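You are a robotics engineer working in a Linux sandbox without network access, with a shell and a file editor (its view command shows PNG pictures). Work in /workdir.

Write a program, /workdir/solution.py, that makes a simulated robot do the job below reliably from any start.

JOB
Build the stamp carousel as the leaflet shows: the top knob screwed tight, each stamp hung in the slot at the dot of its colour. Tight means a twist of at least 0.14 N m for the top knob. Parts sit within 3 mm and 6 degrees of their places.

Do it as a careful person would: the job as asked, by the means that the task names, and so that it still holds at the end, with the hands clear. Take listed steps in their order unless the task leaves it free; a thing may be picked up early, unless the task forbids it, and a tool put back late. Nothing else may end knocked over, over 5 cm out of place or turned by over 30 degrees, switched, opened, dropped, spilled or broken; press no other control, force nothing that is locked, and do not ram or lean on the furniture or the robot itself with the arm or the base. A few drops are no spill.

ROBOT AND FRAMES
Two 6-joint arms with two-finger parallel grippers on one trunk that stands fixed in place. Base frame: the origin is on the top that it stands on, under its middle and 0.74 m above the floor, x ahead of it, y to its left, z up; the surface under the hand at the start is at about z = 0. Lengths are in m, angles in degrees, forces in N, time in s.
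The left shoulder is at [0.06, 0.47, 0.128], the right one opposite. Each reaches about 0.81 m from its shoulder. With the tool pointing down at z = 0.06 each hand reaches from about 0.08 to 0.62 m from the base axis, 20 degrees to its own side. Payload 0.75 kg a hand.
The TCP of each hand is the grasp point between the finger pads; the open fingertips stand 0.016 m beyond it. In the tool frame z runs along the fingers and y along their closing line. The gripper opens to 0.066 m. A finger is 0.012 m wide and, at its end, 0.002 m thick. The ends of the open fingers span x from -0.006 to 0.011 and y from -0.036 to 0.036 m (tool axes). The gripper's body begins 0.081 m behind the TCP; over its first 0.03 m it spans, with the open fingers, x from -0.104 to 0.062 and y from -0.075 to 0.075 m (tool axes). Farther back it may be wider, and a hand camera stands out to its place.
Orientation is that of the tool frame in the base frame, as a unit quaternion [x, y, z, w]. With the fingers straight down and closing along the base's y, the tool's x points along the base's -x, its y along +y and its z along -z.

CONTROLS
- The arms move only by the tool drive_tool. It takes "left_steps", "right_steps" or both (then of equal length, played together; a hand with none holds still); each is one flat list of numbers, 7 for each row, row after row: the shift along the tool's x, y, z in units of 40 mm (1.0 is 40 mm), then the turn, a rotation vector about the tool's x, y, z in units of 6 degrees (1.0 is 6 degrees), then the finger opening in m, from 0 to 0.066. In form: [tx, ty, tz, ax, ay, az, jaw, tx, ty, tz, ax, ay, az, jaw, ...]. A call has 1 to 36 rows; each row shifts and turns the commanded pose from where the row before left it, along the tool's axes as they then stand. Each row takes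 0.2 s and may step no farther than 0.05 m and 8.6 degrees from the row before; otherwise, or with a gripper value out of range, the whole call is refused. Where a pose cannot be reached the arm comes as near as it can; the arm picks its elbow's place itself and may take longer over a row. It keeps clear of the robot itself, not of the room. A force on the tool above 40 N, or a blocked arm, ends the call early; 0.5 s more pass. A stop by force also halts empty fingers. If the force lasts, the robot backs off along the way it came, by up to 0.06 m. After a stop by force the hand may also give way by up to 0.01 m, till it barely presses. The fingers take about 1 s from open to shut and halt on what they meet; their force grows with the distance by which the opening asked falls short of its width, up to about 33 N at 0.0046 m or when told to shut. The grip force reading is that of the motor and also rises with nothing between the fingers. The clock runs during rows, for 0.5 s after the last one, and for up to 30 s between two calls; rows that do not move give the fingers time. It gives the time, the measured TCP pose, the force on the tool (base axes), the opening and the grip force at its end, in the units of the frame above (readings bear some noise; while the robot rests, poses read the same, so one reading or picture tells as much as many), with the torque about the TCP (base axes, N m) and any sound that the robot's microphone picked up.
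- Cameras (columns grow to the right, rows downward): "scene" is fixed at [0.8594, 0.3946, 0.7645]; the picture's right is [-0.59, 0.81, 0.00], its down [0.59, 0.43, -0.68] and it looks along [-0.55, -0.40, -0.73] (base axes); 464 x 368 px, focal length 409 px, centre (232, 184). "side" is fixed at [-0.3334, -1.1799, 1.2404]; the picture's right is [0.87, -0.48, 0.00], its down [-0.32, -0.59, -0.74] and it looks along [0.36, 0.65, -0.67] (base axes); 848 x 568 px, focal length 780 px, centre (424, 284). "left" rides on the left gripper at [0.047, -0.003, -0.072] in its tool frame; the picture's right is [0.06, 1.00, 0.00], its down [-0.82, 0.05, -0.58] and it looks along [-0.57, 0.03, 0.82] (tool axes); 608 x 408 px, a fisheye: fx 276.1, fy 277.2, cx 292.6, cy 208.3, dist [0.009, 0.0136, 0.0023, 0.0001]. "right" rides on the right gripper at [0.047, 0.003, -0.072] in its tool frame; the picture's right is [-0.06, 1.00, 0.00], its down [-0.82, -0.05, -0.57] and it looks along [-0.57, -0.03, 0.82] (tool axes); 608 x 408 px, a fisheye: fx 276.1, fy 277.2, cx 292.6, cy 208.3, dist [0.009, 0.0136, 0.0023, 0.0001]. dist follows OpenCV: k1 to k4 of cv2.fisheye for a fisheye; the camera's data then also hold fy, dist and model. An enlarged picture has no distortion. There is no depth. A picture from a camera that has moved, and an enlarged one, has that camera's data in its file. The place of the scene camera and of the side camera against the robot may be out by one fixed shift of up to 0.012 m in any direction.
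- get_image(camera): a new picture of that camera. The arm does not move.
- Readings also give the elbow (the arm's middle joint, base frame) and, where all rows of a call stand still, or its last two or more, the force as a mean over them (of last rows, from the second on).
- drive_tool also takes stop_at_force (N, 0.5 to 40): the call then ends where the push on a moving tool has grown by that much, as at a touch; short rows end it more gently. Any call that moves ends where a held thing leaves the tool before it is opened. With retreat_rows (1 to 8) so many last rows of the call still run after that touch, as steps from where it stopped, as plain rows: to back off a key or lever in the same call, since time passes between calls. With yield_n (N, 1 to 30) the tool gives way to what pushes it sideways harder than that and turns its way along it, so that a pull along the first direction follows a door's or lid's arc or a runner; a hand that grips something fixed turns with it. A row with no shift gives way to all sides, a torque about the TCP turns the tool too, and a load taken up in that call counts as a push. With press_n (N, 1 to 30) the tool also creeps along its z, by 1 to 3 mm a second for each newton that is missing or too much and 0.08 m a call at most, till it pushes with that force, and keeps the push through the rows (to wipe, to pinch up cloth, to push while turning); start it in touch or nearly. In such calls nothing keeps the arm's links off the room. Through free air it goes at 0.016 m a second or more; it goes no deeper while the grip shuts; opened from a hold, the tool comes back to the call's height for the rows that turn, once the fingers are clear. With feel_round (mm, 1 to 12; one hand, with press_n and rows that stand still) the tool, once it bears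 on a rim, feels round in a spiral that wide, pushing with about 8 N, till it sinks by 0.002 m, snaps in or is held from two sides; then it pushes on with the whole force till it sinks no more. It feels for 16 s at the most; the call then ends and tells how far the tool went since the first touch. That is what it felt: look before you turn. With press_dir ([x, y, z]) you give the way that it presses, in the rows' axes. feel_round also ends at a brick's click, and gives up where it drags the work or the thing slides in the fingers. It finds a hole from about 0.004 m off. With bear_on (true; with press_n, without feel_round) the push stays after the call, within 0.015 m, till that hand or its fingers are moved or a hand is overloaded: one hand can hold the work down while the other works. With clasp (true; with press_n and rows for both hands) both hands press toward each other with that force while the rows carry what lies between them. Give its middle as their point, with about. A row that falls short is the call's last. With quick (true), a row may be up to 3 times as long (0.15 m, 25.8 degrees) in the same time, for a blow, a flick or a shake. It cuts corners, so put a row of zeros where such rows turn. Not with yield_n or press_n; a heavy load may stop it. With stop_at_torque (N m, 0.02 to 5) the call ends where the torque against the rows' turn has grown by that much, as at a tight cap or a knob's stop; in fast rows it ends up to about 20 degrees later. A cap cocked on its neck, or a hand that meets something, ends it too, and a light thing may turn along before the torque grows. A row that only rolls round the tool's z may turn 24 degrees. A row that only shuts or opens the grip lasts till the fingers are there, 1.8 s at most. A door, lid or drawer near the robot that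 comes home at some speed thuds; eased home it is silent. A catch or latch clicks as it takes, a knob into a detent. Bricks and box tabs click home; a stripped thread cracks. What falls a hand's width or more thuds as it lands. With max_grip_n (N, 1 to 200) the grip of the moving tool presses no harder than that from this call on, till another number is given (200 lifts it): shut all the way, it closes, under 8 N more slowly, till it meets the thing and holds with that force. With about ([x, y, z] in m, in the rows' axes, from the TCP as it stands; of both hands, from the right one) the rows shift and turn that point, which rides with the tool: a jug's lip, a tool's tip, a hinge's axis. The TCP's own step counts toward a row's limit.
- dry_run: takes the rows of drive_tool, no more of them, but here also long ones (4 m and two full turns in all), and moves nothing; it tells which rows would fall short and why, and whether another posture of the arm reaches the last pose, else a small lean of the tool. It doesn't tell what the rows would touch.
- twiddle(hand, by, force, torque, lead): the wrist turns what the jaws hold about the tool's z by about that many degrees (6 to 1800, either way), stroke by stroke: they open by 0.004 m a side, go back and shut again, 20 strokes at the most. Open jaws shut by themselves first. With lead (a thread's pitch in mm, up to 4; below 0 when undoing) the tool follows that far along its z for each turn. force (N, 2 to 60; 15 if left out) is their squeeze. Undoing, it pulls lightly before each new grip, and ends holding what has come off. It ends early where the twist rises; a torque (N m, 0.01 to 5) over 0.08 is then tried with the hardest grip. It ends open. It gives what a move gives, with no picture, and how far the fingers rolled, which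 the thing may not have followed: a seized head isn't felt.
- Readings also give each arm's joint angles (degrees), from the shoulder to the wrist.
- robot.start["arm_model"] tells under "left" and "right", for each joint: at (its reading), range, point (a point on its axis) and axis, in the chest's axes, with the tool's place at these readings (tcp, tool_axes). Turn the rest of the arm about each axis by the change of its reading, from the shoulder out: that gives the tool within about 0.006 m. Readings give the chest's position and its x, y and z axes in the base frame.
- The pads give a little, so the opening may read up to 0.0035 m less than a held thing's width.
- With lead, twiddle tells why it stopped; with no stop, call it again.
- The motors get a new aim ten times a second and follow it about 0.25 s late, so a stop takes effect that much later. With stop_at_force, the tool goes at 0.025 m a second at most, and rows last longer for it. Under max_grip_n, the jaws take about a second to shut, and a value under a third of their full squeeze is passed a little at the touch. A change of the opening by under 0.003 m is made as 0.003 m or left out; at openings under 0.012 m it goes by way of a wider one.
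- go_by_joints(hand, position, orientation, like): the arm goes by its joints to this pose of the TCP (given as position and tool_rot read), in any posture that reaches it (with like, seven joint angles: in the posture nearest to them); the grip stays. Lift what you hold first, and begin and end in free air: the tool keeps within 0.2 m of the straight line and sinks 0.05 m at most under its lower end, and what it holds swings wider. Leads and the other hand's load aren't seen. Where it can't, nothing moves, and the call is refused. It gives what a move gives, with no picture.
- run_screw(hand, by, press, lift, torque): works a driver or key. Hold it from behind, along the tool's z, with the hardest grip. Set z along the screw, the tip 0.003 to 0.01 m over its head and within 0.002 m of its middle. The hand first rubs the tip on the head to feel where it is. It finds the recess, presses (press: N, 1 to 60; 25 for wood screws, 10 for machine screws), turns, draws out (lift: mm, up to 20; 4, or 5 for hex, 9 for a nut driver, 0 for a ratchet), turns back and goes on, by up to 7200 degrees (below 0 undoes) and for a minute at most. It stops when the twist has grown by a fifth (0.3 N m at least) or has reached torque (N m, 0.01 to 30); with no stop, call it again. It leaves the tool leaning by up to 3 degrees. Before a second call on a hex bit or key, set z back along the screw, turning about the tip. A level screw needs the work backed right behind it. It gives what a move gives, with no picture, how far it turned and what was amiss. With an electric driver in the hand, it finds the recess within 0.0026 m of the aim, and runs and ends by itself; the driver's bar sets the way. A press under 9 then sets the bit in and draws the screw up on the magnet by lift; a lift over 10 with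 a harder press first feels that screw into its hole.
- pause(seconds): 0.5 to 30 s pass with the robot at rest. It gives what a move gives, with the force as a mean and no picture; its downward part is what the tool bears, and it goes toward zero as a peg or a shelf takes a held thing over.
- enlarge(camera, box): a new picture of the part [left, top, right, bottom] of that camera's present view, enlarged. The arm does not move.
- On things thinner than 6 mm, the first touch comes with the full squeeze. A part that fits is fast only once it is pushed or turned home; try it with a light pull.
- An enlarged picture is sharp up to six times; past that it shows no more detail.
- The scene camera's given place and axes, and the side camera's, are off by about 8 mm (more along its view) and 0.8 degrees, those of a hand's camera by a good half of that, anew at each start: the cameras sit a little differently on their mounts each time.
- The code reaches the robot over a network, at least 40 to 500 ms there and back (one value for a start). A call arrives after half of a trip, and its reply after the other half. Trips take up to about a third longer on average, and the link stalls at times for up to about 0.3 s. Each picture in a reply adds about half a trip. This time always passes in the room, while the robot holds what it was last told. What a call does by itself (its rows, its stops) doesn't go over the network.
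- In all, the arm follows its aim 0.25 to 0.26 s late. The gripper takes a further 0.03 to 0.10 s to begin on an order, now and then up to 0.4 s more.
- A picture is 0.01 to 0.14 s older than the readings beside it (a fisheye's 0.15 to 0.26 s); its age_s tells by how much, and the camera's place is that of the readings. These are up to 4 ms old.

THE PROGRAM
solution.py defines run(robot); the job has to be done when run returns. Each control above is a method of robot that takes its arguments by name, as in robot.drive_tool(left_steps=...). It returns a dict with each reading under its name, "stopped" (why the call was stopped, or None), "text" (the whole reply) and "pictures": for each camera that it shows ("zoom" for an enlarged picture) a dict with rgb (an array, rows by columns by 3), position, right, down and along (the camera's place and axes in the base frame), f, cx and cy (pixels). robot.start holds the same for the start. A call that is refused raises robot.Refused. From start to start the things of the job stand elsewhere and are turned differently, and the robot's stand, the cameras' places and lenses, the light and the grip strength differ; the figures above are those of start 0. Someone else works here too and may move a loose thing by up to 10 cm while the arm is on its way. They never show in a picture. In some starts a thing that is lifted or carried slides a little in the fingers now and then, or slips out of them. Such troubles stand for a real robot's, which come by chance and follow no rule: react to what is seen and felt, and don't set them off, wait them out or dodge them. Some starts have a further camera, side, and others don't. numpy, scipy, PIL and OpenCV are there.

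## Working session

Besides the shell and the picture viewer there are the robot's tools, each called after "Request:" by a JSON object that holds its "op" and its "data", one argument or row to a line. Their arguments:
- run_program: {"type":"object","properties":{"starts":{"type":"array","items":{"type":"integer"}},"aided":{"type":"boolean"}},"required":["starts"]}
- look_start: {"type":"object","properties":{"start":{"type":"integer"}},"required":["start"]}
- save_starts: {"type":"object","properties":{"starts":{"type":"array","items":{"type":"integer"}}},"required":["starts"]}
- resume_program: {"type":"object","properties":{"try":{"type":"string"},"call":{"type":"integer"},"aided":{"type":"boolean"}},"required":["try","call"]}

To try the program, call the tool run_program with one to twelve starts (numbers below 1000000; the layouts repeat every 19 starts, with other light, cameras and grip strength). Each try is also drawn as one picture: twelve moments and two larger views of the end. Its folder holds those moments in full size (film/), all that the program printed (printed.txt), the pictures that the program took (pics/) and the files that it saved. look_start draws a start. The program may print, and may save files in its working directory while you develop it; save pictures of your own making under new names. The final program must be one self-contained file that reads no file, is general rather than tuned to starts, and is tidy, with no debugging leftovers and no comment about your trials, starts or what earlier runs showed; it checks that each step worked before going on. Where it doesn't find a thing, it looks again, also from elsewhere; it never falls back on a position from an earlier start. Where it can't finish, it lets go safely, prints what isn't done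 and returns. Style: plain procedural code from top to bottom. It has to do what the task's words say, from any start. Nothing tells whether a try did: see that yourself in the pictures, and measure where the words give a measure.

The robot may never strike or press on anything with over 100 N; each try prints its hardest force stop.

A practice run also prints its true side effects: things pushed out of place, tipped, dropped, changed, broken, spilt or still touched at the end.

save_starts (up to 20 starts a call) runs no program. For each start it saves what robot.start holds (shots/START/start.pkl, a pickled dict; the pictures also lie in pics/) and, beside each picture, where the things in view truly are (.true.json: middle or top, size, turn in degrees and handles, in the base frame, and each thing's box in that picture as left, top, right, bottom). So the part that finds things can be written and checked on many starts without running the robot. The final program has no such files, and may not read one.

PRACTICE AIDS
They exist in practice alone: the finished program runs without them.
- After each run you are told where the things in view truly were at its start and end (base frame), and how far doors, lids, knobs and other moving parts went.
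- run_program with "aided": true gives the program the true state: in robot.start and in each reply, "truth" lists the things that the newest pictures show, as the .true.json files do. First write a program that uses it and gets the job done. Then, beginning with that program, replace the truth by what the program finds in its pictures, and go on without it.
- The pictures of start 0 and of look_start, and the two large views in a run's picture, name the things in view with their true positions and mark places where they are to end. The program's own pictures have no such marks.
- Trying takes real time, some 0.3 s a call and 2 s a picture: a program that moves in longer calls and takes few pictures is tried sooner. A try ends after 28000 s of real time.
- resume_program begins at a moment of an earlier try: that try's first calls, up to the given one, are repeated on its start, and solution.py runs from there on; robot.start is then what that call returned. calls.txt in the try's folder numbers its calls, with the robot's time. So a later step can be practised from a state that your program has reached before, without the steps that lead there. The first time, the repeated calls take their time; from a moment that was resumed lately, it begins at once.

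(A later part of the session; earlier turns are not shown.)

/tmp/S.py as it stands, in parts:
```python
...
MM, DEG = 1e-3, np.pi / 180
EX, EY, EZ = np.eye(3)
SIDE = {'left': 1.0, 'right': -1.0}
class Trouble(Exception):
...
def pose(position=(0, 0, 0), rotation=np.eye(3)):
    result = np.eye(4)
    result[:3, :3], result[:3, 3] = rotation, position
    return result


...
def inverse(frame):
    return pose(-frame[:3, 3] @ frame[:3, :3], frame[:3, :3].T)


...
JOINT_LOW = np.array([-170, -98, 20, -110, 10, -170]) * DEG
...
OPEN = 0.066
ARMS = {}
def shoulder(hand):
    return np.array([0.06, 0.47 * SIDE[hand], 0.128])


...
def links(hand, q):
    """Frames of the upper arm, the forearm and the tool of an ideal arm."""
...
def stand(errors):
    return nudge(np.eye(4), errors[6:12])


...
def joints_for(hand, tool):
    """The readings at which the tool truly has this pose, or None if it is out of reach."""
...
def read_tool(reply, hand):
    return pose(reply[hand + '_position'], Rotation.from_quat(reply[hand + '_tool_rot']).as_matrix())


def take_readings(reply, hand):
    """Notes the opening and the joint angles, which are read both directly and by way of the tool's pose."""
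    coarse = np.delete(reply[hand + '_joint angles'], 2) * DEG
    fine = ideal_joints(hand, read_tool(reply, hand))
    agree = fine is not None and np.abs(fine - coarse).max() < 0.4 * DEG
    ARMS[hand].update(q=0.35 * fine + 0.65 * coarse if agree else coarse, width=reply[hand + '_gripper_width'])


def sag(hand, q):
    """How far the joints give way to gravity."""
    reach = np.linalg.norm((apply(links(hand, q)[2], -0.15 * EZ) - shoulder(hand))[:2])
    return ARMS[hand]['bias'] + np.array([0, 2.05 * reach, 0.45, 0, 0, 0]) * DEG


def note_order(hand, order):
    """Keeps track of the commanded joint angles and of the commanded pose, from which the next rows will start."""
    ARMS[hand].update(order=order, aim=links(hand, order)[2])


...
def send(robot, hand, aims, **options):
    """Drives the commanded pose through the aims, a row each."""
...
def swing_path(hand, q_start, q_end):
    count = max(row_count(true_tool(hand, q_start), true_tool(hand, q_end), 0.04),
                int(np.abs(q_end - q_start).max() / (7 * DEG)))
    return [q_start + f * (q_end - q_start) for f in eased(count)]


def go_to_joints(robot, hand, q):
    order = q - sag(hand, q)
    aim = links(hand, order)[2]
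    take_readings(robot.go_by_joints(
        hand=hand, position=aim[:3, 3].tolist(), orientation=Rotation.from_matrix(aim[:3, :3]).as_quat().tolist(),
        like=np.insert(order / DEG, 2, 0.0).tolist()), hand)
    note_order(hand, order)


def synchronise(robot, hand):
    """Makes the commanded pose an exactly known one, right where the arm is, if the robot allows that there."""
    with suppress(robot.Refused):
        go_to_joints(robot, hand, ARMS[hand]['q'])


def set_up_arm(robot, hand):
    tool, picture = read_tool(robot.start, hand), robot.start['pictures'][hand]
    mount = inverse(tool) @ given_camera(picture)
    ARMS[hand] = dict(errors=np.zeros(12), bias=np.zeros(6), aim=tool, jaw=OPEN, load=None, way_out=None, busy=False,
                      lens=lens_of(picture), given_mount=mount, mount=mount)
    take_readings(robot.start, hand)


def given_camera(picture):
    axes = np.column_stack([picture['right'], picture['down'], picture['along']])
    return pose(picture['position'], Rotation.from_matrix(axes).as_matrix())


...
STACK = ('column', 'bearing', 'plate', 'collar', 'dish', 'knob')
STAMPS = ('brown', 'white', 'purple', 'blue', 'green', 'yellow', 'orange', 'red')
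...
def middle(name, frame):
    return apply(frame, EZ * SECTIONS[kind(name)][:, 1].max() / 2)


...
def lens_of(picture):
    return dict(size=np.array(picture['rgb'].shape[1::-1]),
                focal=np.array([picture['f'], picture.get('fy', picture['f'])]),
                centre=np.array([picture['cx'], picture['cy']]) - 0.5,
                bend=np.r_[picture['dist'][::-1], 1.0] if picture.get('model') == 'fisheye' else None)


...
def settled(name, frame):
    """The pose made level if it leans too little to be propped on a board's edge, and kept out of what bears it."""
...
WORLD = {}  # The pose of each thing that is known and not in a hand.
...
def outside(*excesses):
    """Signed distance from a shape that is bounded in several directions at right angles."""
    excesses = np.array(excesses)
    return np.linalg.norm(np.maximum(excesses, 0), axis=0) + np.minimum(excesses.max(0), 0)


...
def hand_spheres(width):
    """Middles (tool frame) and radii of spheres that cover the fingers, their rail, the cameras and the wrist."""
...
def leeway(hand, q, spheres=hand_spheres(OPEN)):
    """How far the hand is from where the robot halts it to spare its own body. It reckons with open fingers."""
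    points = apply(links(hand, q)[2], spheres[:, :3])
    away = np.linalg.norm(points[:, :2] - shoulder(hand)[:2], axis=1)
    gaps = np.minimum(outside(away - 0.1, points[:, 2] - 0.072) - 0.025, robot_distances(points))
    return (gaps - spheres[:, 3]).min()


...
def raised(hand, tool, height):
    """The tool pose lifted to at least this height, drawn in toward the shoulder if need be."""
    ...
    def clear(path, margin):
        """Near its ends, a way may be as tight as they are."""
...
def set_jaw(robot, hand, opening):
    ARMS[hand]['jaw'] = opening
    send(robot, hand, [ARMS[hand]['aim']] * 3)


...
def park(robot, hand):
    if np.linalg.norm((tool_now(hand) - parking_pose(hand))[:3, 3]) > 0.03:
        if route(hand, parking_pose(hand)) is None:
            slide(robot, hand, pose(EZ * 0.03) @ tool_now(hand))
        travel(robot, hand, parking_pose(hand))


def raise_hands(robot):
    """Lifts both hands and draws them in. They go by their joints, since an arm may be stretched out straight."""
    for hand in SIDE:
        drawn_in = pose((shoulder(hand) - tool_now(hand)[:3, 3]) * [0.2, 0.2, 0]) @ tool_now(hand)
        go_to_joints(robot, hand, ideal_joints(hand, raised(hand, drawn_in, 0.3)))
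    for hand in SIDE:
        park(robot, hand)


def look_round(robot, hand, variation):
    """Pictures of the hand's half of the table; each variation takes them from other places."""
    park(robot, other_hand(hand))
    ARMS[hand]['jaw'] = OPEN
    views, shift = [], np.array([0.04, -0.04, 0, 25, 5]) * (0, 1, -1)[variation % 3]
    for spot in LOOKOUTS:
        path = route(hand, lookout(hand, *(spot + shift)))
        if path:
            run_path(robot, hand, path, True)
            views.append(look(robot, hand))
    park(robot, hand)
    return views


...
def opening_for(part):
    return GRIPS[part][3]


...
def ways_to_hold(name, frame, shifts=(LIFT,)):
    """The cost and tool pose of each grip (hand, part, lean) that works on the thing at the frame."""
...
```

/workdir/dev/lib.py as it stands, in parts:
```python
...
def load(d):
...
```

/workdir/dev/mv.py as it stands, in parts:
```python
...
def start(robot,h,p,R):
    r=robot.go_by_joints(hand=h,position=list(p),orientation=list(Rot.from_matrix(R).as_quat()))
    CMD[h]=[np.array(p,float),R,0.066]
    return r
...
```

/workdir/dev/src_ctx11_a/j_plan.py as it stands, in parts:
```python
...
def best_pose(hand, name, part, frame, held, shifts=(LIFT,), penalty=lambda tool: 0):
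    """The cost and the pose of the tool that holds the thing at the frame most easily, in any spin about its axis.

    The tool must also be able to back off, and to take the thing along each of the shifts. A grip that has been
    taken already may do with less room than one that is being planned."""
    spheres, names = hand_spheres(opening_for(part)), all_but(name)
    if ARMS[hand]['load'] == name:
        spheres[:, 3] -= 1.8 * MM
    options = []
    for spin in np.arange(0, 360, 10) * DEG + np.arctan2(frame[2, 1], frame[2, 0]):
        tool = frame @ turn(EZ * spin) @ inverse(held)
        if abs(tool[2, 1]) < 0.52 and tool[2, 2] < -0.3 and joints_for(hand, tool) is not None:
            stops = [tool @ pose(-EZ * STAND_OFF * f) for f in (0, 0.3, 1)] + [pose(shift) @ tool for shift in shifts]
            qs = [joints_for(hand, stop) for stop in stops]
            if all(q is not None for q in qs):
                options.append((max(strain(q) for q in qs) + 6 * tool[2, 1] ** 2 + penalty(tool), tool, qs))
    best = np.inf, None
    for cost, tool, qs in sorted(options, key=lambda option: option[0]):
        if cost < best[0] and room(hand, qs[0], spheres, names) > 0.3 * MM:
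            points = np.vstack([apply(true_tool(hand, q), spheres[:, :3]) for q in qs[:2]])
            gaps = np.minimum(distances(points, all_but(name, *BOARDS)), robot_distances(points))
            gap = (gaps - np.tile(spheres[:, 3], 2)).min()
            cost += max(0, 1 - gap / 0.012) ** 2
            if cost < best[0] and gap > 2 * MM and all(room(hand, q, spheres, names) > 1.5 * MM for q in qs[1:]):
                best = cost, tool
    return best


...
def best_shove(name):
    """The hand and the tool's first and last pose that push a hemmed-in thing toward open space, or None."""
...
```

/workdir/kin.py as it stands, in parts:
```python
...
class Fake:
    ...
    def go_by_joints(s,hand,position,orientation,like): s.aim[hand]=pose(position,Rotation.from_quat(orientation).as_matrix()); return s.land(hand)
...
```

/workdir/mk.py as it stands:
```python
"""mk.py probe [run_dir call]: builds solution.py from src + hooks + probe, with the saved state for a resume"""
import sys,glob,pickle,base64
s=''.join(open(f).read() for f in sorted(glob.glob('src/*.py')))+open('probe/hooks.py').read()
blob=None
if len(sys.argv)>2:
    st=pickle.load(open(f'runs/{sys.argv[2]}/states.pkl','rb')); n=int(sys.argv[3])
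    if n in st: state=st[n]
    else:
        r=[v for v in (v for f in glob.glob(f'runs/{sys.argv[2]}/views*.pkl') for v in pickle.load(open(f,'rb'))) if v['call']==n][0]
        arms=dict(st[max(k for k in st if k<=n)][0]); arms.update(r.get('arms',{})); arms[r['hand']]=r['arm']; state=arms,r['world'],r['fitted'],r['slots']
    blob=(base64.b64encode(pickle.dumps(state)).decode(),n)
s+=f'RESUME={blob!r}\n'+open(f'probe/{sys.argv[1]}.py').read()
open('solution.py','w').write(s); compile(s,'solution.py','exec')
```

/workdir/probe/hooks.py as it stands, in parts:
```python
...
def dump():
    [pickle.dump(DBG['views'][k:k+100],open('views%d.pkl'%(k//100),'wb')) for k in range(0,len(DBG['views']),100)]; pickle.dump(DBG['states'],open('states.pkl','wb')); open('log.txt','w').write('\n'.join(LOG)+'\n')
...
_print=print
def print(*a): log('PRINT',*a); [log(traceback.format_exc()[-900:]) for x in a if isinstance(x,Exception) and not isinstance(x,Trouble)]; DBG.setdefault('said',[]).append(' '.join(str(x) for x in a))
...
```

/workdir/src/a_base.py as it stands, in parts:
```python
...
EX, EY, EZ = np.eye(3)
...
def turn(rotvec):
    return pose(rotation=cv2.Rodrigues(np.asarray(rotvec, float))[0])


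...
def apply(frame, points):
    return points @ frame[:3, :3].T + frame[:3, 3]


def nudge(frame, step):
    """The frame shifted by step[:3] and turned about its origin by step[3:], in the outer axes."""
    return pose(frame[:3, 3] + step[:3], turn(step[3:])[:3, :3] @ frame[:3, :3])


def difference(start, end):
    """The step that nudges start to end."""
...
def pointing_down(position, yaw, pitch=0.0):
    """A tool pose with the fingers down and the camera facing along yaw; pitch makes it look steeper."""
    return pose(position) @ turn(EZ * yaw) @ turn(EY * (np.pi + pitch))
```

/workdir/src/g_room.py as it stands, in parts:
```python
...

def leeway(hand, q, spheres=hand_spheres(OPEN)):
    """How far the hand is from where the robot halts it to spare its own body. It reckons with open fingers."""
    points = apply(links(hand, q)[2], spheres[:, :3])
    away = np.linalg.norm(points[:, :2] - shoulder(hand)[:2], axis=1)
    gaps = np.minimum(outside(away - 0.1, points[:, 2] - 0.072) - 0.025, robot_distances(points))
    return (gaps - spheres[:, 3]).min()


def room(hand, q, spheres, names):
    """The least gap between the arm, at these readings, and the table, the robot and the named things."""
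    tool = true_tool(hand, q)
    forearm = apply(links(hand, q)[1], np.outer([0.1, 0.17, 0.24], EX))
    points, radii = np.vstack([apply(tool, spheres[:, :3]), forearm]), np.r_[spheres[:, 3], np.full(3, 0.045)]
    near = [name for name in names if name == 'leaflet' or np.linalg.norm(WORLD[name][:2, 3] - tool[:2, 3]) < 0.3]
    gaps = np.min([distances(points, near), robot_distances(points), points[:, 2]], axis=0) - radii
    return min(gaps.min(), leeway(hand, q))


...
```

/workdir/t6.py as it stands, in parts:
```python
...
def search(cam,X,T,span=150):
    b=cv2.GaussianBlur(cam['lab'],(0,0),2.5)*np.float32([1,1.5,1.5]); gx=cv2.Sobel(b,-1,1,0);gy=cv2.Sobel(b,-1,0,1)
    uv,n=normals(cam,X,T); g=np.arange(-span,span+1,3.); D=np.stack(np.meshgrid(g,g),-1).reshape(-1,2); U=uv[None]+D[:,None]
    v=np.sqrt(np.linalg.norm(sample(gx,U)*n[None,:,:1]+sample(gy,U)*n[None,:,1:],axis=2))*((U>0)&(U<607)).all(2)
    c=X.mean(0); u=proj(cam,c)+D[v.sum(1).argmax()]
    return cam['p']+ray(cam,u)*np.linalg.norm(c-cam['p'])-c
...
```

```bash
cd /workdir && cat > e.py <<'E'
from dev.ed import *
cut('h_survey.py',"def raise_hands","def look_round",'''def bend_elbow(robot, hand):
    """A straight elbow may fold backward if the tool is just drawn in, so the arm swings up and then curls down."""
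    arm = ARMS[hand]
    for change in np.array([(0, -24, 0, 0, -30, 0), (0, 10, 18, 0, 26, 0)]) * DEG:
        send(robot, hand, [links(hand, q)[2] for q in swing_path(hand, arm['q'], arm['q'] + change)])


def raise_hands(robot):
    for hand, arm in ARMS.items():
        if arm['q'][2] < JOINT_LOW[2]:
            bend_elbow(robot, hand)
        drawn_in = pose((shoulder(hand) - arm['aim'][:3, 3]) * [0.2, 0.2, 0]) @ arm['aim']
        send(robot, hand, [raised(hand, drawn_in, 0.3)])
        synchronise(robot, hand)
    for hand in SIDE:
        park(robot, hand)


''')
cut('b_arm.py',"def set_up_arm","def given_camera",'''def set_up_arm(robot, hand):
    picture = robot.start['pictures'][hand]
    mount = inverse(read_tool(robot.start, hand)) @ given_camera(picture)
    ARMS[hand] = dict(errors=np.zeros(12), bias=np.zeros(6), jaw=OPEN, load=None, way_out=None, busy=False,
                      lens=lens_of(picture), given_mount=mount, mount=mount)
    take_readings(robot.start, hand)
    note_order(hand, ARMS[hand]['q'])


''')
cut('b_arm.py',"def go_to_joints","def set_up_arm",'''def synchronise(robot, hand):
    """Makes the commanded pose an exactly known one, right where the arm is, if the robot allows that there."""
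    order = ARMS[hand]['q'] - sag(hand, ARMS[hand]['q'])
    aim = links(hand, order)[2]
    with suppress(robot.Refused):
        take_readings(robot.go_by_joints(
            hand=hand, position=aim[:3, 3].tolist(), orientation=Rotation.from_matrix(aim[:3, :3]).as_quat().tolist(),
            like=np.insert(order / DEG, 2, 0.0).tolist()), hand)
        note_order(hand, order)


''')
E
python e.py; cat > t100.py <<'E'
from dev.lib import *
import S
# leeway actually used on the robot in logged runs (at picture times)
out=[]
for d in sorted(glob.glob('runs/03[5-8]*')+glob.glob('runs/04[0-4]*')):
    m=(1,)
    for f in glob.glob(d+'/views*.pkl'):
        for v in pickle.load(open(f,'rb')):
            m=min(m,(leeway(v['hand'],v['arm']['q']),v['call'],str(v['arm']['load']),leeway(v['hand'],v['arm']['order'])))
    if m[0]<0.015: print(d,int(d.split('start')[1])%19,round(m[0]*1000,1),m[1],m[2],round(m[3]*1000,1))
W=pickle.load(open('worlds.pkl','rb'))
lw=S.leeway; S.leeway=lambda *a:1
for k in W:
  WORLD.clear(); WORLD.update({n:settled(n,f) if n in STACK+STAMPS else f.copy() for n,f in W[k].items()})
  for h in SIDE: ARMS[h]=dict(errors=np.zeros(12),load=None)
  for n in STACK+STAMPS:
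    if min(np.linalg.norm((middle(n,WORLD[n])-shoulder(h))[:2]) for h in SIDE)<0.175:
        w=ways_to_hold(n,WORLD[n]); print(k,n,(middle(n,WORLD[n])*1000).round(),{(g[1][0],round(g[2]/DEG)):round(min(lw(g[0],joints_for(g[0],t@pose(-EZ*b))) for b in (0,.06))*1000) for g,(c,t) in w.items() if abs(g[2])<0.1 or abs(g[2])>0.8})
E
python t100.py
```

```text
runs/036_start76 0 9.9 405 blue 13.8
runs/036_start83 7 -29.7 417 blue -25.8
runs/036_start84 8 1.5 218 collar 7.4
runs/036_start89 13 -0.1 149 collar 6.2
runs/037_start202 12 -14.8 203 None -14.8
runs/037_start207 17 -1.2 169 collar 3.9
runs/038_start209 0 8.9 526 blue 14.0
runs/038_start216 7 -28.1 451 blue -24.4
runs/038_start222 13 0.1 161 None -0.8
runs/041_start228 0 10.2 418 blue 14.5
runs/042_start190 0 9.7 504 blue 15.0
runs/042_start202 12 -16.4 260 knob -10.4
runs/042_start205 15 4.3 721 None 4.9
runs/042_start207 17 -1.1 139 collar 4.7
runs/044_start195 5 12.3 600 None 12.4
runs/044_start216 7 -23.7 719 blue -18.5
runs/044_start222 13 2.7 180 collar 8.7
runs/044_start84 8 1.2 183 collar 8.2
7 knob [ 214. -441.   18.] {('k', 0): -6, ('k', -55): -26}
7 blue [ 115. -346.   14.] {('n', -90): -32, ('n', 90): -30, ('n', -107): -34}
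12 knob [ 219. -441.   18.] {('k', 0): -25, ('k', -55): -10}
12 blue [ 201. -381.   40.] {('s', 0): 33, ('s', -55): -16, ('s', 55): 11, ('s', -70): -5}
0 blue [ 217. -409.   14.] {('s', 90): -20, ('s', 107): -3, ('s', -125): 4, ('s', 125): 4, ('n', -90): 5, ('n', 90): -3, ('n', -107): 24}Traceback (most recent call last):
  File "/workdir/t100.py", line 17, in <module>
    if min(np.linalg.norm((middle(n,WORLD[n])-shoulder(h))[:2]) for h in SIDE)<0.175:
       ~~~^^^^^^^^^^^^^^^^^^^^^^^^^^^^^^^^^^^^^^^^^^^^^^^^^^^^^^^^^^^^^^^^^^^^
  File "/workdir/t100.py", line 17, in <genexpr>
    if min(np.linalg.norm((middle(n,WORLD[n])-shoulder(h))[:2]) for h in SIDE)<0.175:
                                    ~~~~~^^^
KeyError: 'brown'
```

```bash
cd /workdir && python - <<'E'
s=open('t100.py').read()
s=s.replace("m=min(m,(leeway(v['hand'],v['arm']['q']),v['call'],str(v['arm']['load']),leeway(v['hand'],v['arm']['order'])))","sp=hand_spheres(v['arm']['width']); m=min(m,(leeway(v['hand'],v['arm']['q'],sp),v['call'],str(v['arm']['load']),leeway(v['hand'],v['arm']['order'],sp)))")
s=s.replace("t@pose(-EZ*b)))","t@pose(-EZ*b)),hand_spheres(opening_for(g[1])))").replace("    if min(np.lin","    if n in WORLD and min(np.lin")
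open('t100.py','w').write(s)
E
python t100.py; grep -A14 "carry blue" runs/044_start216/log.txt | head -34 | cut -c1-150;  grep -A12 "carry knob" runs/042_start202/log.txt | head -14 | cut -c1-150
```

```text
runs/036_start76 0 11.4 405 blue 15.7
runs/036_start83 7 -6.0 417 blue -1.9
runs/036_start89 13 13.5 406 blue 16.3
runs/037_start202 12 -5.2 203 None -5.3
runs/037_start207 17 12.8 164 None 12.2
runs/038_start209 0 10.7 526 blue 16.9
runs/038_start216 7 -5.8 451 blue -0.3
runs/038_start222 13 13.7 161 None 13.0
runs/041_start228 0 12.0 418 blue 17.4
runs/042_start190 0 11.0 504 blue 16.6
runs/042_start202 12 -6.5 255 None -6.5
runs/042_start205 15 4.3 721 None 4.9
runs/042_start207 17 13.0 134 None 12.7
runs/044_start195 5 12.3 600 None 12.4
runs/044_start216 7 -1.0 689 None -0.7
runs/044_start222 13 14.0 485 blue 16.7
runs/044_start84 8 2.2 490 None 2.6
7 knob [ 214. -441.   18.] {('k', 0): -6, ('k', -55): -23}
7 blue [ 115. -346.   14.] {('n', -90): -14, ('n', 90): -13, ('n', -107): -18}
12 knob [ 219. -441.   18.] {('k', 0): -20, ('k', -55): -4}
12 blue [ 201. -381.   40.] {('s', 0): 33, ('s', -55): -4, ('s', 55): 20, ('s', -70): -1}
0 blue [ 217. -409.   14.] {('s', 90): -19, ('s', 107): -2, ('s', -125): 7, ('s', 125): 7, ('n', -90): 5, ('n', 90): -3, ('n', -107): 28}
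13 collar [194. 358.  18.] {('c', -55): 35, ('c', 55): 34, ('c', -70): 30, ('c', 70): 24, ('c', -90): 11, ('c', 90): 12, ('c', -107): -12}
13 blue [ 189. -401.   40.] {('s', 0): 12, ('s', -55): -11, ('s', 55): -3, ('s', -70): -12}
17 blue [ 182. -369.   40.] {('s', 0): 25, ('s', -55): -12, ('s', 55): 6, ('s', -70): -8}
18 blue [ 195. -384.   32.] {('s', 0): 25, ('s', -55): -8, ('s', 55): 14, ('s', -70): -1}
683  carry blue ('right', 'neck') lean 107 from [116 -347 14] [-1.00 0.03 -0.06] rest [425 -470 14][0.71 -0.71 -0.07]
685 go_by_joints t=1375 [] [-1 0 1] w66.0 g0
687   refine blue q 0.88 [0.3 0.8 0.1] [-0.0 -0.3 0.3]
688   slide r [131 -341 47] short [-1.0 0.0 1.8][-0.1 -0.3 0.3] [1 0 4] w20.7 g0
689   refine blue q 0.88 [0.3 0.6 0.0] [-0.0 -0.0 0.0]
690   slide r [128 -343 32] short [-0.2 -0.1 1.4][0.1 -0.0 -0.0] [1 -0 4] w20.7 g0
691   slide r [126 -344 24] short [-0.2 -0.0 0.4][0.2 -0.1 0.1] [1 0 6] w20.7 g1
692   jaw 0 [2 2 8] w20.1 g21
693   jaw 21 [0 0 1] w21.1 g0
694   slide r [140 -334 80] short [0.9 1.2 -1.0][-0.4 0.6 0.2] [-1 0 -5] w21.1 g0
694 PRINT Trying again: the fingers missed the blue stamp
709   carousel [0.2 -2.9 0.6] tilt[-0.6 -0.4] yaw -0.8 sup 0.86
709   noted blue False None sup 0.20
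709   review True missing []
709  carry blue ('right', 'neck') lean 107 from [117 -347 14] [-1.00 0.04 -0.07] rest [425 -470 14][0.71 -0.71 -0.07]
710 go_by_joints t=1441 [] [-2 -1 -3] w65.6 g0
712   refine blue q 0.86 [-0.1 1.4 -0.2] [-0.0 -0.1 0.3]
713   slide r [131 -341 47] short [-0.2 -0.8 0.8][-0.0 -0.4 0.1] [1 1 5] w20.4 g0
714   refine blue q 0.87 [0.3 0.5 0.0] [-0.0 -0.1 0.1]
715   slide r [128 -343 32] short [-0.1 -0.3 0.4][-0.1 0.1 0.1] [2 -0 4] w20.4 g0
716   slide r [126 -344 24] short [-0.1 -0.5 -1.0][-0.1 0.2 -0.1] [1 1 4] w20.4 g0
717   jaw 0 [1 2 5] w7.8 g21
718   slide r [125 -343 50] short [-0.5 0.9 -0.4][0.0 0.1 0.0] [-0 0 -6] w7.8 g21
719   load blue [-2.6 0.0 0.3][-0.0 2.2 0.2] True sup 0.90
722   load blue [-0.0 0.0 0.0][-0.0 -0.1 0.0] True sup 0.90
723   slide r [421 -465 30] short [0.0 1.0 -0.4][-0.0 -0.0 -0.2] [2 -0 4] w7.8 g21
724   slide r [421 -465 24] short [0.1 -0.2 0.3][-0.1 0.0 0.0] [2 1 4] w7.8 g21
725   jaw 21 [2 -0 2] w20.7 g0
726   slide r [412 -458 82] short [0.6 -1.1 0.6][-0.3 -0.1 0.3] [1 1 -5] w20.7 g0
726  carry blue ('right', 'stamp') lean -55 from [425 -470 12] [0.71 -0.71 -0.07] rest [380 145 32][0.00 0.00 1.00]
727 go_by_joints t=1474 [] [1 -1 0] w20.7 g0
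730   refine blue q 0.86 [0.2 2.5 1.6] [0.3 0.1 2.0]
731   slide r [460 -500 36] short [0.9 -0.2 3.2][-0.0 -0.1 0.3] [12 -4 -3] w39.8 g0
732   refine blue q 0.88 [0.2 -0.0 0.0] [0.0 0.0 0.0]
250  carry knob ('right', 'knob') lean 0 from [219 -441 19] [0.00 0.00 1.00] rest None
251 go_by_joints t=580 [] [2 3 1] w66.0 g0
253   refine knob q 0.87 [0.3 0.0 0.6] [0.0 -0.0 0.0]
254   slide r [219 -440 53] short [0.0 -0.0 0.6][0.1 0.1 -0.2] [0 1 4] w46.1 g0
255   refine knob q 0.84 [0.3 -0.1 -0.2] [-0.0 0.0 0.0]
256   slide r [220 -441 36] short [-0.4 1.1 -0.2][0.3 0.3 -0.0] [0 0 2] w46.1 g0
257   slide r [220 -441 28] short [0.4 -0.3 0.5][-0.3 0.0 0.2] [-0 1 4] w46.1 g0
258   jaw 0 [2 0 8] w26.9 g33
259   slide r [219 -440 52] short [0.2 -1.0 -1.4][-0.1 0.3 0.4] [0 -1 -6] w26.9 g34
260   load knob [-0.1 0.0 -0.4][0.4 -0.1 -0.0] True sup 0.81
264   rod [242.3 -45.0 167.4] moved [-0.6 0.3 0.7] sup 0.80
266   load knob [-0.0 0.1 -0.1][-0.1 -0.1 -0.0] True sup 0.67
267   slide r [243 -45 195] short [-0.4 -1.1 1.2][-0.1 -0.0 0.2] [5 11 2] w26.9 g33
```

```bash
cd /workdir && cat > probe/p11.py <<'E'
def run(robot):
    for h in SIDE: set_up_arm(robot,h)
    raise_hands(robot)
    rng=np.random.default_rng(int(robot.start['left_position'][0]*1e4)); data=[]; hand='right'
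    for jaw in (0.046,0.021,0.004):
      set_jaw(robot,hand,jaw); set_jaw(robot,hand,jaw); t0=time.time()
      while time.time()-t0<60:
        a=rng.uniform(-30,100)*DEG; u=np.array([np.cos(a),np.sin(a),0])
        p=shoulder(hand)*[1,1,0]+0.3*u+EZ*rng.uniform(0.015,0.08)
        tool=pointing_down(p,rng.uniform(-np.pi,np.pi),rng.choice([0,rng.uniform(-50,50)])*DEG)@turn(EX*rng.normal()*12*DEG)
        sp=hand_spheres(jaw); q=joints_for(hand,tool)
        while q is not None and leeway(hand,q,sp)>0.006: tool=pose(-u*0.003)@tool; q=joints_for(hand,tool)
        fine=[joints_for(hand,pose(-u*0.0012*k)@tool) for k in range(1,27)]
        if q is None or any(x is None for x in fine): continue
        q0=ARMS[hand]['order']; qs=[q0+t*(q-q0) for t in np.arange(1,11)/10]+fine
        aim=ARMS[hand]['aim']; rows=[]
        for x in qs:
            nxt=links(hand,x)[2]; d=difference(np.eye(4),inverse(aim)@nxt); rows+=[*(d[:3]/0.04),*(d[3:]/(6*DEG)),jaw]; aim=nxt
        try: text=robot.dry_run(**{hand+'_steps':[float(v) for v in rows]})['text']
        except Exception as e: text='REFUSED '+str(e)
        data.append((hand,np.array(qs),jaw,text))
    pickle.dump(data,open('dry.pkl','wb')); _print(len(data))
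E
python mk.py p11
```

```text
(no output)
```

Request:
{"op": "run_program", "data": {
  "starts": [247,216],
  "aided": true
}}

```text
start 247: the program crashed; ended at 18 s after 9 calls; force stops 0; side effects: none; picture: runs/054_start247/film.png
truly, at the start (base frame, m): carousel foot middle [0.365, -0.04, 0.083], turned -90.0 degrees; chrome column middle [0.417, 0.337, 0.038], turned -154.0 degrees; brass bearing middle [0.461, 0.354, 0.005], turned -52.0 degrees; slotted plate middle [0.325, 0.228, 0.02], turned -94.0 degrees; teal collar middle [0.266, 0.345, 0.018], turned -94.0 degrees; clip dish middle [0.389, -0.438, 0.018], turned -134.0 degrees; round stamp middle [0.4, -0.25, 0.04], turned -90.0 degrees; round stamp middle [0.3, -0.336, 0.04], turned 42.0 degrees; round stamp middle [0.4, -0.366, 0.04], turned -90.0 degrees; round stamp middle [0.32, -0.192, 0.04], turned -90.0 degrees; round stamp middle [0.223, -0.407, 0.013], turned -67.0 degrees; round stamp middle [0.493, -0.308, 0.013], turned 87.0 degrees; round stamp middle [0.32, -0.25, 0.04], turned -90.0 degrees; round stamp middle [0.4, -0.192, 0.04], turned -90.0 degrees; top knob middle [0.32, -0.438, 0.019], turned 0.0 degrees; leaflet middle [0.609, -0.03, 0.133], turned -91.0 degrees
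truly, at the end (base frame, m): carousel foot middle [0.365, -0.04, 0.083], turned -90.0 degrees; chrome column middle [0.417, 0.337, 0.038], turned -154.0 degrees; brass bearing middle [0.461, 0.354, 0.005], turned -52.0 degrees; slotted plate middle [0.325, 0.228, 0.02], turned -94.0 degrees; teal collar middle [0.266, 0.345, 0.018], turned -94.0 degrees; clip dish middle [0.389, -0.438, 0.018], turned -134.0 degrees; round stamp middle [0.4, -0.25, 0.04], turned -90.0 degrees; round stamp middle [0.3, -0.336, 0.04], turned 42.0 degrees; round stamp middle [0.4, -0.366, 0.04], turned -90.0 degrees; round stamp middle [0.32, -0.192, 0.04], turned -90.0 degrees; round stamp middle [0.223, -0.407, 0.013], turned -67.0 degrees; round stamp middle [0.493, -0.308, 0.013], turned 87.0 degrees; round stamp middle [0.32, -0.25, 0.04], turned -90.0 degrees; round stamp middle [0.4, -0.192, 0.04], turned -90.0 degrees; top knob middle [0.32, -0.438, 0.019], turned 0.0 degrees; stamp board middle [0.355, -0.32, 0.004], turned -90.0 degrees
Traceback (most recent call last):
  File "solution.py", line 2465, in run
    set_jaw(robot,hand,jaw); set_jaw(robot,hand,jaw); t0=time.time()
    ~~~~~~~^^^^^^^^^^^^^^^^
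  File "solution.py", line 2425, in f
    if after: after(out,pre,*a,**k)
              ~~~~~^^^^^^^^^^^^^^^^
  File "solution.py", line 2440, in <lambda>
    wrap('set_jaw',lambda out,pre,robot,h,o,**k: log('  jaw %.0f'%(o/MM),force(h)))
                                                                         ~~~~~^^^
  File "solution.py", line 2419, in force
    def force(h): r=DBG['last']; return fmt(r[h+'_wrist_force'],0)+f" w{r[h+'_gripper_width']*1e3:.1f} g{r[h+'_finger_force']:.0f}"
                    ~~~^^^^^^^^
KeyError: 'last'

start 216: the program crashed; ended at 12 s after 7 calls; force stops 0; side effects: none; picture: runs/054_start216/film.png
truly, at the start (base frame, m): carousel foot middle [0.265, -0.04, 0.083], turned -90.0 degrees; chrome column middle [0.299, 0.303, 0.038], turned -92.0 degrees; brass bearing middle [0.32, 0.358, 0.01], turned -89.0 degrees; slotted plate middle [0.24, 0.192, 0.02], turned -92.0 degrees; teal collar middle [0.179, 0.308, 0.018], turned -92.0 degrees; clip dish middle [0.3, -0.438, 0.018], turned -90.0 degrees; round stamp middle [0.3, -0.25, 0.04], turned -90.0 degrees; round stamp middle [0.22, -0.308, 0.04], turned -90.0 degrees; round stamp middle [0.323, -0.379, 0.04], turned 8.0 degrees; round stamp middle [0.22, -0.192, 0.04], turned -90.0 degrees; round stamp middle [0.12, -0.345, 0.013], turned 66.0 degrees; round stamp middle [0.332, -0.31, 0.04], turned -9.0 degrees; round stamp middle [0.22, -0.25, 0.04], turned -90.0 degrees; round stamp middle [0.3, -0.192, 0.04], turned -90.0 degrees; top knob middle [0.22, -0.438, 0.019], turned 0.0 degrees; leaflet middle [0.486, -0.154, 0.133], turned -95.0 degrees
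truly, at the end (base frame, m): carousel foot middle [0.265, -0.04, 0.083], turned -90.0 degrees; chrome column middle [0.299, 0.303, 0.038], turned -92.0 degrees; brass bearing middle [0.32, 0.358, 0.01], turned -89.0 degrees; slotted plate middle [0.24, 0.192, 0.02], turned -92.0 degrees; teal collar middle [0.179, 0.308, 0.018], turned -92.0 degrees; clip dish middle [0.3, -0.438, 0.018], turned -90.0 degrees; round stamp middle [0.3, -0.25, 0.04], turned -90.0 degrees; round stamp middle [0.22, -0.308, 0.04], turned -90.0 degrees; round stamp middle [0.323, -0.379, 0.04], turned 8.0 degrees; round stamp middle [0.22, -0.192, 0.04], turned -90.0 degrees; round stamp middle [0.12, -0.345, 0.013], turned 66.0 degrees; round stamp middle [0.332, -0.31, 0.04], turned -9.0 degrees; round stamp middle [0.22, -0.25, 0.04], turned -90.0 degrees; round stamp middle [0.3, -0.192, 0.04], turned -90.0 degrees; top knob middle [0.22, -0.438, 0.019], turned 0.0 degrees; stamp board middle [0.255, -0.32, 0.004], turned -90.0 degrees
Traceback (most recent call last):
  File "solution.py", line 2465, in run
    set_jaw(robot,hand,jaw); set_jaw(robot,hand,jaw); t0=time.time()
    ~~~~~~~^^^^^^^^^^^^^^^^
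  File "solution.py", line 2425, in f
    if after: after(out,pre,*a,**k)
              ~~~~~^^^^^^^^^^^^^^^^
  File "solution.py", line 2440, in <lambda>
    wrap('set_jaw',lambda out,pre,robot,h,o,**k: log('  jaw %.0f'%(o/MM),force(h)))
                                                                         ~~~~~^^^
  File "solution.py", line 2419, in force
    def force(h): r=DBG['last']; return fmt(r[h+'_wrist_force'],0)+f" w{r[h+'_gripper_width']*1e3:.1f} g{r[h+'_finger_force']:.0f}"
                    ~~~^^^^^^^^
KeyError: 'last'
```

```bash
cd /workdir && cat > t101.py <<'E'
from dev.lib import *
import re,collections
from scipy.optimize import minimize
np.set_printoptions(suppress=True,precision=1,linewidth=150)
data=[d for f in glob.glob('runs/054_*/dry.pkl') for d in pickle.load(open(f,'rb'))]
X=[];J=[];c=collections.Counter();sh=[]
for hand,qs,jaw,text in data:
    m=re.search(r'\(row (\d+): ([^;]*); short by ([0-9.]+)',text); c[m.group(2) if m else text[:40]]+=1
    if m and int(m.group(1))>11:
        X.append(apply(links(hand,qs[int(m.group(1))-2])[2],hand_spheres(jaw)[:,:3])-shoulder(hand)*[1,1,0]); J.append(jaw); sh.append(float(m.group(3)))
print(c,len(X),collections.Counter(sh)); X=np.array(X); J=np.array(J); R=hand_spheres(.02)[:,3]; A=np.hypot(X[...,0],X[...,1])
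def G(r,h): return outside(A-r,X[...,2]-h)-R
fing=G(.1,.072).argmin(1)<120
for r,h in product((0.09,0.1,0.11),(0.06,0.066,0.072,0.078,0.084)):
    g=G(r,h).min(1)*1000; print(r,h,'fingers',np.percentile(g[fing],[1,10,50,90,99]),'body',np.percentile(g[~fing],[1,10,50,90,99]))
g=G(.1,.072).min(1)*1000
for j in set(J): print(j,np.percentile(g[fing&(J==j)],[1,10,50,90,99]))
i=G(.1,.072).argmin(1); ang=np.arctan2(X[np.arange(len(X)),i,1],X[np.arange(len(X)),i,0])/DEG
for a in range(-30,100,8): k=fing&(ang>=a)&(ang<a+8); print(a,k.sum(),np.percentile(g[k],[10,50,90]))
E
python t101.py
```

```text
Counter() 0 Counter()Traceback (most recent call last):
  File "/workdir/t101.py", line 11, in <module>
    print(c,len(X),collections.Counter(sh)); X=np.array(X); J=np.array(J); R=hand_spheres(.02)[:,3]; A=np.hypot(X[...,0],X[...,1])
                                                                                                                ~^^^^^^^
IndexError: index 0 is out of bounds for axis 0 with size 0
```

```bash
cd /workdir && sed -i '2i\    robot=Spy(robot)' probe/p11.py && python mk.py p11 && sed -i 's/054_/055_/' t101.py
```

```text
(no output)
```

Request:
{"op": "run_program", "data": {
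  "starts": [216],
  "aided": true
}}

```text
start 216: the program ran to its end; ended at 119 s after 826 calls; force stops 0; side effects: none; picture: runs/055_start216/film.png
truly, at the start (base frame, m): carousel foot middle [0.265, -0.04, 0.083], turned -90.0 degrees; chrome column middle [0.299, 0.303, 0.038], turned -92.0 degrees; brass bearing middle [0.32, 0.358, 0.01], turned -89.0 degrees; slotted plate middle [0.24, 0.192, 0.02], turned -92.0 degrees; teal collar middle [0.179, 0.308, 0.018], turned -92.0 degrees; clip dish middle [0.3, -0.438, 0.018], turned -90.0 degrees; round stamp middle [0.3, -0.25, 0.04], turned -90.0 degrees; round stamp middle [0.22, -0.308, 0.04], turned -90.0 degrees; round stamp middle [0.323, -0.379, 0.04], turned 8.0 degrees; round stamp middle [0.22, -0.192, 0.04], turned -90.0 degrees; round stamp middle [0.12, -0.345, 0.013], turned 66.0 degrees; round stamp middle [0.332, -0.31, 0.04], turned -9.0 degrees; round stamp middle [0.22, -0.25, 0.04], turned -90.0 degrees; round stamp middle [0.3, -0.192, 0.04], turned -90.0 degrees; top knob middle [0.22, -0.438, 0.019], turned 0.0 degrees; leaflet middle [0.486, -0.154, 0.133], turned -95.0 degrees
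truly, at the end (base frame, m): carousel foot middle [0.265, -0.04, 0.083], turned -90.0 degrees; chrome column middle [0.299, 0.303, 0.038], turned -92.0 degrees; brass bearing middle [0.32, 0.358, 0.01], turned -89.0 degrees; slotted plate middle [0.24, 0.192, 0.02], turned -92.0 degrees; teal collar middle [0.179, 0.308, 0.018], turned -92.0 degrees; clip dish middle [0.3, -0.438, 0.018], turned -90.0 degrees; round stamp middle [0.3, -0.25, 0.04], turned -90.0 degrees; round stamp middle [0.22, -0.308, 0.04], turned -90.0 degrees; round stamp middle [0.323, -0.379, 0.04], turned 8.0 degrees; round stamp middle [0.22, -0.192, 0.04], turned -90.0 degrees; round stamp middle [0.12, -0.345, 0.013], turned 66.0 degrees; round stamp middle [0.332, -0.31, 0.04], turned -9.0 degrees; round stamp middle [0.22, -0.25, 0.04], turned -90.0 degrees; round stamp middle [0.3, -0.192, 0.04], turned -90.0 degrees; top knob middle [0.22, -0.438, 0.019], turned 0.0 degrees; stamp board middle [0.255, -0.32, 0.004], turned -90.0 degrees
814
```

```bash
cd /workdir && python t101.py
```

```text
Counter({'every row is in reach': 532, "the arm would meet the robot's body": 282}) 280 Counter({0.004: 158, 0.003: 120, 0.005: 2})
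0.09 0.06 fingers [12.9 19.8 26.9 32.3 35.6] body [12.9 19.9 25.1 31.  33.5]
0.09 0.066 fingers [12.3 18.  25.  29.8 32.1] body [12.6 17.1 21.9 26.8 29.7]
0.09 0.072 fingers [11.3 16.6 22.9 27.  29.8] body [12.4 14.2 19.9 24.4 26.6]
0.09 0.078 fingers [10.4 14.  20.8 25.6 27.8] body [10.4 11.6 18.2 22.5 24.7]
0.09 0.084 fingers [ 7.8 11.  19.1 25.1 27. ] body [ 7.3 10.4 16.5 21.2 24.1]
0.1 0.06 fingers [ 3.  10.3 17.6 23.5 28.7] body [ 3.2 11.2 17.9 22.8 27. ]
0.1 0.066 fingers [ 2.6  9.2 15.7 20.7 24.6] body [ 2.6  8.6 13.7 19.8 22.3]
0.1 0.072 fingers [ 1.6  7.  14.  18.5 21.1] body [ 2.6  6.1 11.2 15.4 18.1]
0.1 0.078 fingers [ 0.7  5.9 12.1 16.4 18.2] body [ 1.5  3.1  9.4 12.9 15. ]
0.1 0.084 fingers [-0.6  3.3 10.  15.1 17. ] body [-0.9  0.8  7.9 11.4 14.1]
0.11 0.06 fingers [-4.8  1.3  8.7 15.3 21.3] body [-3.7  1.3 11.3 16.6 23.4]
0.11 0.066 fingers [-5.7 -0.2  6.8 12.3 17.4] body [-7.4  0.2  7.5 12.  17.7]
0.11 0.072 fingers [-7.2 -0.7  5.   9.5 13.2] body [-7.4 -3.   3.2  8.7 12.6]
0.11 0.078 fingers [-7.8 -3.   3.6  7.8  9.9] body [-7.7 -4.2  0.3  4.7  7.7]
0.11 0.084 fingers [-8.7 -3.7  1.7  5.6  8.2] body [-9.  -7.  -1.   2.7  4.3]
0.046 [ 1.4  8.2 14.8 18.7 21.4]
0.004 [ 2.7  9.6 14.9 18.7 20.6]
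0.021 [ 4.3  6.4 12.4 17.3 20.2]
-30 7 [11.9 16.5 19.9]
-22 10 [15.3 18.4 20.2]
-14 13 [10.4 14.5 16.4]
-6 16 [ 7.2 10.7 13.3]
2 11 [ 6.8 10.  12.3]
10 13 [11.5 14.  16.5]
18 14 [11.5 15.9 17.6]
26 14 [15.7 17.5 19.1]
34 15 [13.1 17.1 20.3]
42 14 [14.9 16.4 18.8]
50 17 [11.6 14.3 16.9]
58 10 [ 6.5 12.1 13.3]
66 8 [ 3.4  6.4 10.1]
74 9 [1.1 5.3 9.1]
82 13 [ 5.6 10.1 13.5]
90 13 [ 7.  12.  15.4]
98 5 [11.  14.3 15.3]
```

```bash
cd /workdir && cat > t102.py <<'E'
from dev.lib import *
import re
np.set_printoptions(suppress=True,precision=0,linewidth=170)
R=hand_spheres(.02)[:,3]; rows={}
for f in sorted(glob.glob('runs/0[45]*/dry.pkl')):
  for hand,qs,jaw,text in pickle.load(open(f,'rb')):
    m=re.search(r'\(row (\d+): ([^;]*); short by ([0-9.]+) m and ([0-9.]+)',text)
    if m and int(m.group(1))>1:
        k=int(m.group(1))-1; a,b=links(hand,qs[k-1])[2],links(hand,qs[k])[2]; step=np.linalg.norm((b-a)[:3,3])
        if step>0.015 or step<0.001 or float(m.group(3))>max(1.2*step,0.0045): continue
        t=nudge(b,difference(b,a)*float(m.group(3))/step)
        X=apply(t,hand_spheres(OPEN if '049' in f else jaw)[:,:3])-shoulder(hand)*[1,1,0]
        G=outside(np.hypot(X[:,0],X[:,1])-.1,X[:,2]-.075)-R; i=G.argmin()
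        if G[i]<0.03 and i<120: rows.setdefault((f[5:17],hand),[]).append((np.arctan2(-SIDE[hand]*X[i,1],X[i,0])/DEG,G[i]*1000))
A=np.arange(-100,110,10); print(' '*18,' '.join('%4d'%(a+5) for a in A))
for k,v in rows.items():
    v=np.array(v); print('%-18s'%' '.join(k),' '.join('%4.0f'%np.median(v[s,1]) if s.sum()>1 else '   .' for a in A for s in [(v[:,0]>=a)&(v[:,0]<a+10)]))
E
python t102.py
```

```text
                    -95  -85  -75  -65  -55  -45  -35  -25  -15   -5    5   15   25   35   45   55   65   75   85   95  105
049_start240 right   18   13    8    9   14   15   16   19   16   13   10   13   16   17   17   14   12   10   11   15   15
049_start240 left    17   14    8    9   15   17   18   17   18   13   11   15   16   16   17   13   11    5   11   14   15
049_start241 left     .   13    9   11    .   18   16   19    .   14   12   15   14   12   17   13   11    6   12   14   17
049_start241 right    .   13    8   13   15   18   18   19   17   11   11   12   16   18   17   15   12   13   15   15   16
055_start216 right    .    .    .    .    .    .   19   19   17   14   12   15   18   19   18   15   11    6   10   14   14
```

```bash
cd /workdir && cat > e.py <<'E'
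from dev.ed import *
cut('g_room.py',"def leeway","def room(",'''def leeway(hand, q, spheres):
    """How far the hand is from where the robot, going by its readings, halts it short of the arm's angular stand."""
    x, y, z = (apply(links(hand, q)[2], spheres[:, :3]) - shoulder(hand) * [1, 1, 0]).T
    radius = 0.1 - 0.005 * np.cos(5 * np.arctan2(y, x))
    return (outside(np.hypot(x, y) - radius, z - 0.075) - spheres[:, 3]).min() - 0.013


''')
sub('g_room.py',"leeway(hand, q))","leeway(hand, q, spheres))")
sub('j_plan.py',"            cost += max(0, 1 - gap / 0.012) ** 2\n","            cost += max(0, 1 - gap / 0.012) ** 2 + 2 * max(0, 1 - leeway(hand, qs[0], spheres) / 0.012) ** 2\n")
E
python e.py; cat > t100.py <<'E'
from dev.lib import *
W=pickle.load(open('worlds.pkl','rb'))
E=[list(pickle.load(open(f,'rb')).values())[0][0] for f in sorted(glob.glob('runs/04[24]*/states.pkl'))]
for k,n in ((7,'blue'),(7,'knob'),(12,'knob'),(0,'blue')):
  WORLD.clear(); WORLD.update({n:settled(n,f) if n in STACK+STAMPS else f.copy() for n,f in W[k].items()}); out=[]
  for arms in E:
    for h in SIDE: ARMS[h]=dict(errors=arms[h]['errors'],load=None)
    w=ways_to_hold(n,WORLD[n]); w={g:v for g,v in w.items() if n!='knob' or g[2]==0}
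    if not w: out.append('NONE shove:%s'%(best_shove(n) is not None)); continue
    g=min(w,key=lambda g:w[g][0]); c,t=w[g]
    out.append('%s%d c%.1f l%.0f t%.0f'%(g[1][0],round(g[2]/DEG),c,leeway(g[0],joints_for(g[0],t),hand_spheres(opening_for(g[1])))*1000,np.arcsin(t[2,1])/DEG))
  print(k,n,out)
E
python t100.py
```

```text
7 blue ['n-107 c0.8 l12 t20', 'n-107 c0.9 l9 t20', 'n-107 c1.2 l7 t20', 'n-107 c1.1 l7 t20', 'n-107 c1.0 l8 t20', 'n-107 c1.1 l7 t20', 'n-107 c0.9 l10 t20', 'n-107 c1.0 l8 t20', 'n-107 c0.9 l9 t20', 'n-107 c0.8 l10 t20', 'n-107 c0.8 l11 t20', 'n-107 c1.0 l8 t20', 'n-107 c0.9 l10 t20', 'n-107 c2.2 l2 t20', 'n-107 c1.5 l5 t20', 'n-107 c1.7 l4 t20', 'n-107 c1.2 l7 t20', 'n-107 c1.1 l7 t20']
7 knob ['k0 c0.9 l4 t-0', 'k0 c1.0 l4 t-0', 'k0 c0.9 l4 t-0', 'k0 c0.7 l5 t-0', 'k0 c1.0 l4 t-0', 'k0 c0.9 l4 t-0', 'k0 c0.6 l6 t-0', 'k0 c0.5 l7 t-0', 'k0 c1.4 l2 t-0', 'k0 c0.8 l4 t-0', 'k0 c0.9 l4 t-0', 'k0 c0.8 l5 t-0', 'k0 c0.7 l5 t-0', 'k0 c1.6 l2 t-0', 'k0 c0.3 l7 t-0', 'k0 c1.4 l2 t-0', 'k0 c0.9 l4 t-0', 'k0 c0.7 l5 t-0']
12 knob ['k0 c1.2 l6 t-0', 'k0 c1.3 l6 t-0', 'k0 c1.3 l5 t-0', 'k0 c1.0 l7 t-0', 'k0 c1.4 l5 t-0', 'k0 c1.2 l6 t-0', 'k0 c0.9 l8 t-0', 'k0 c0.8 l9 t-0', 'k0 c1.6 l4 t-0', 'k0 c1.1 l7 t-0', 'k0 c1.1 l7 t-0', 'k0 c1.1 l7 t-0', 'k0 c1.0 l7 t-0', 'k0 c1.9 l3 t-0', 'k0 c0.8 l9 t-0', 'k0 c1.7 l4 t-0', 'k0 c1.2 l6 t-0', 'k0 c1.0 l7 t-0']
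0 blue ['s125 c0.0 l25 t-0', 's125 c0.0 l18 t-0', 's125 c0.0 l18 t-0', 's125 c0.0 l20 t-0', 's125 c0.0 l17 t-0', 's125 c0.0 l17 t-0', 's125 c0.0 l23 t-0', 's125 c0.0 l20 t-0', 's125 c0.0 l20 t-0', 's125 c0.0 l22 t-0', 's125 c0.0 l23 t-0', 's125 c0.0 l19 t-0', 's125 c0.0 l24 t-0', 's125 c0.0 l11 t-0', 's125 c0.0 l18 t-0', 's125 c0.0 l15 t-0', 's125 c0.0 l17 t-0', 's125 c0.0 l18 t-0']
```

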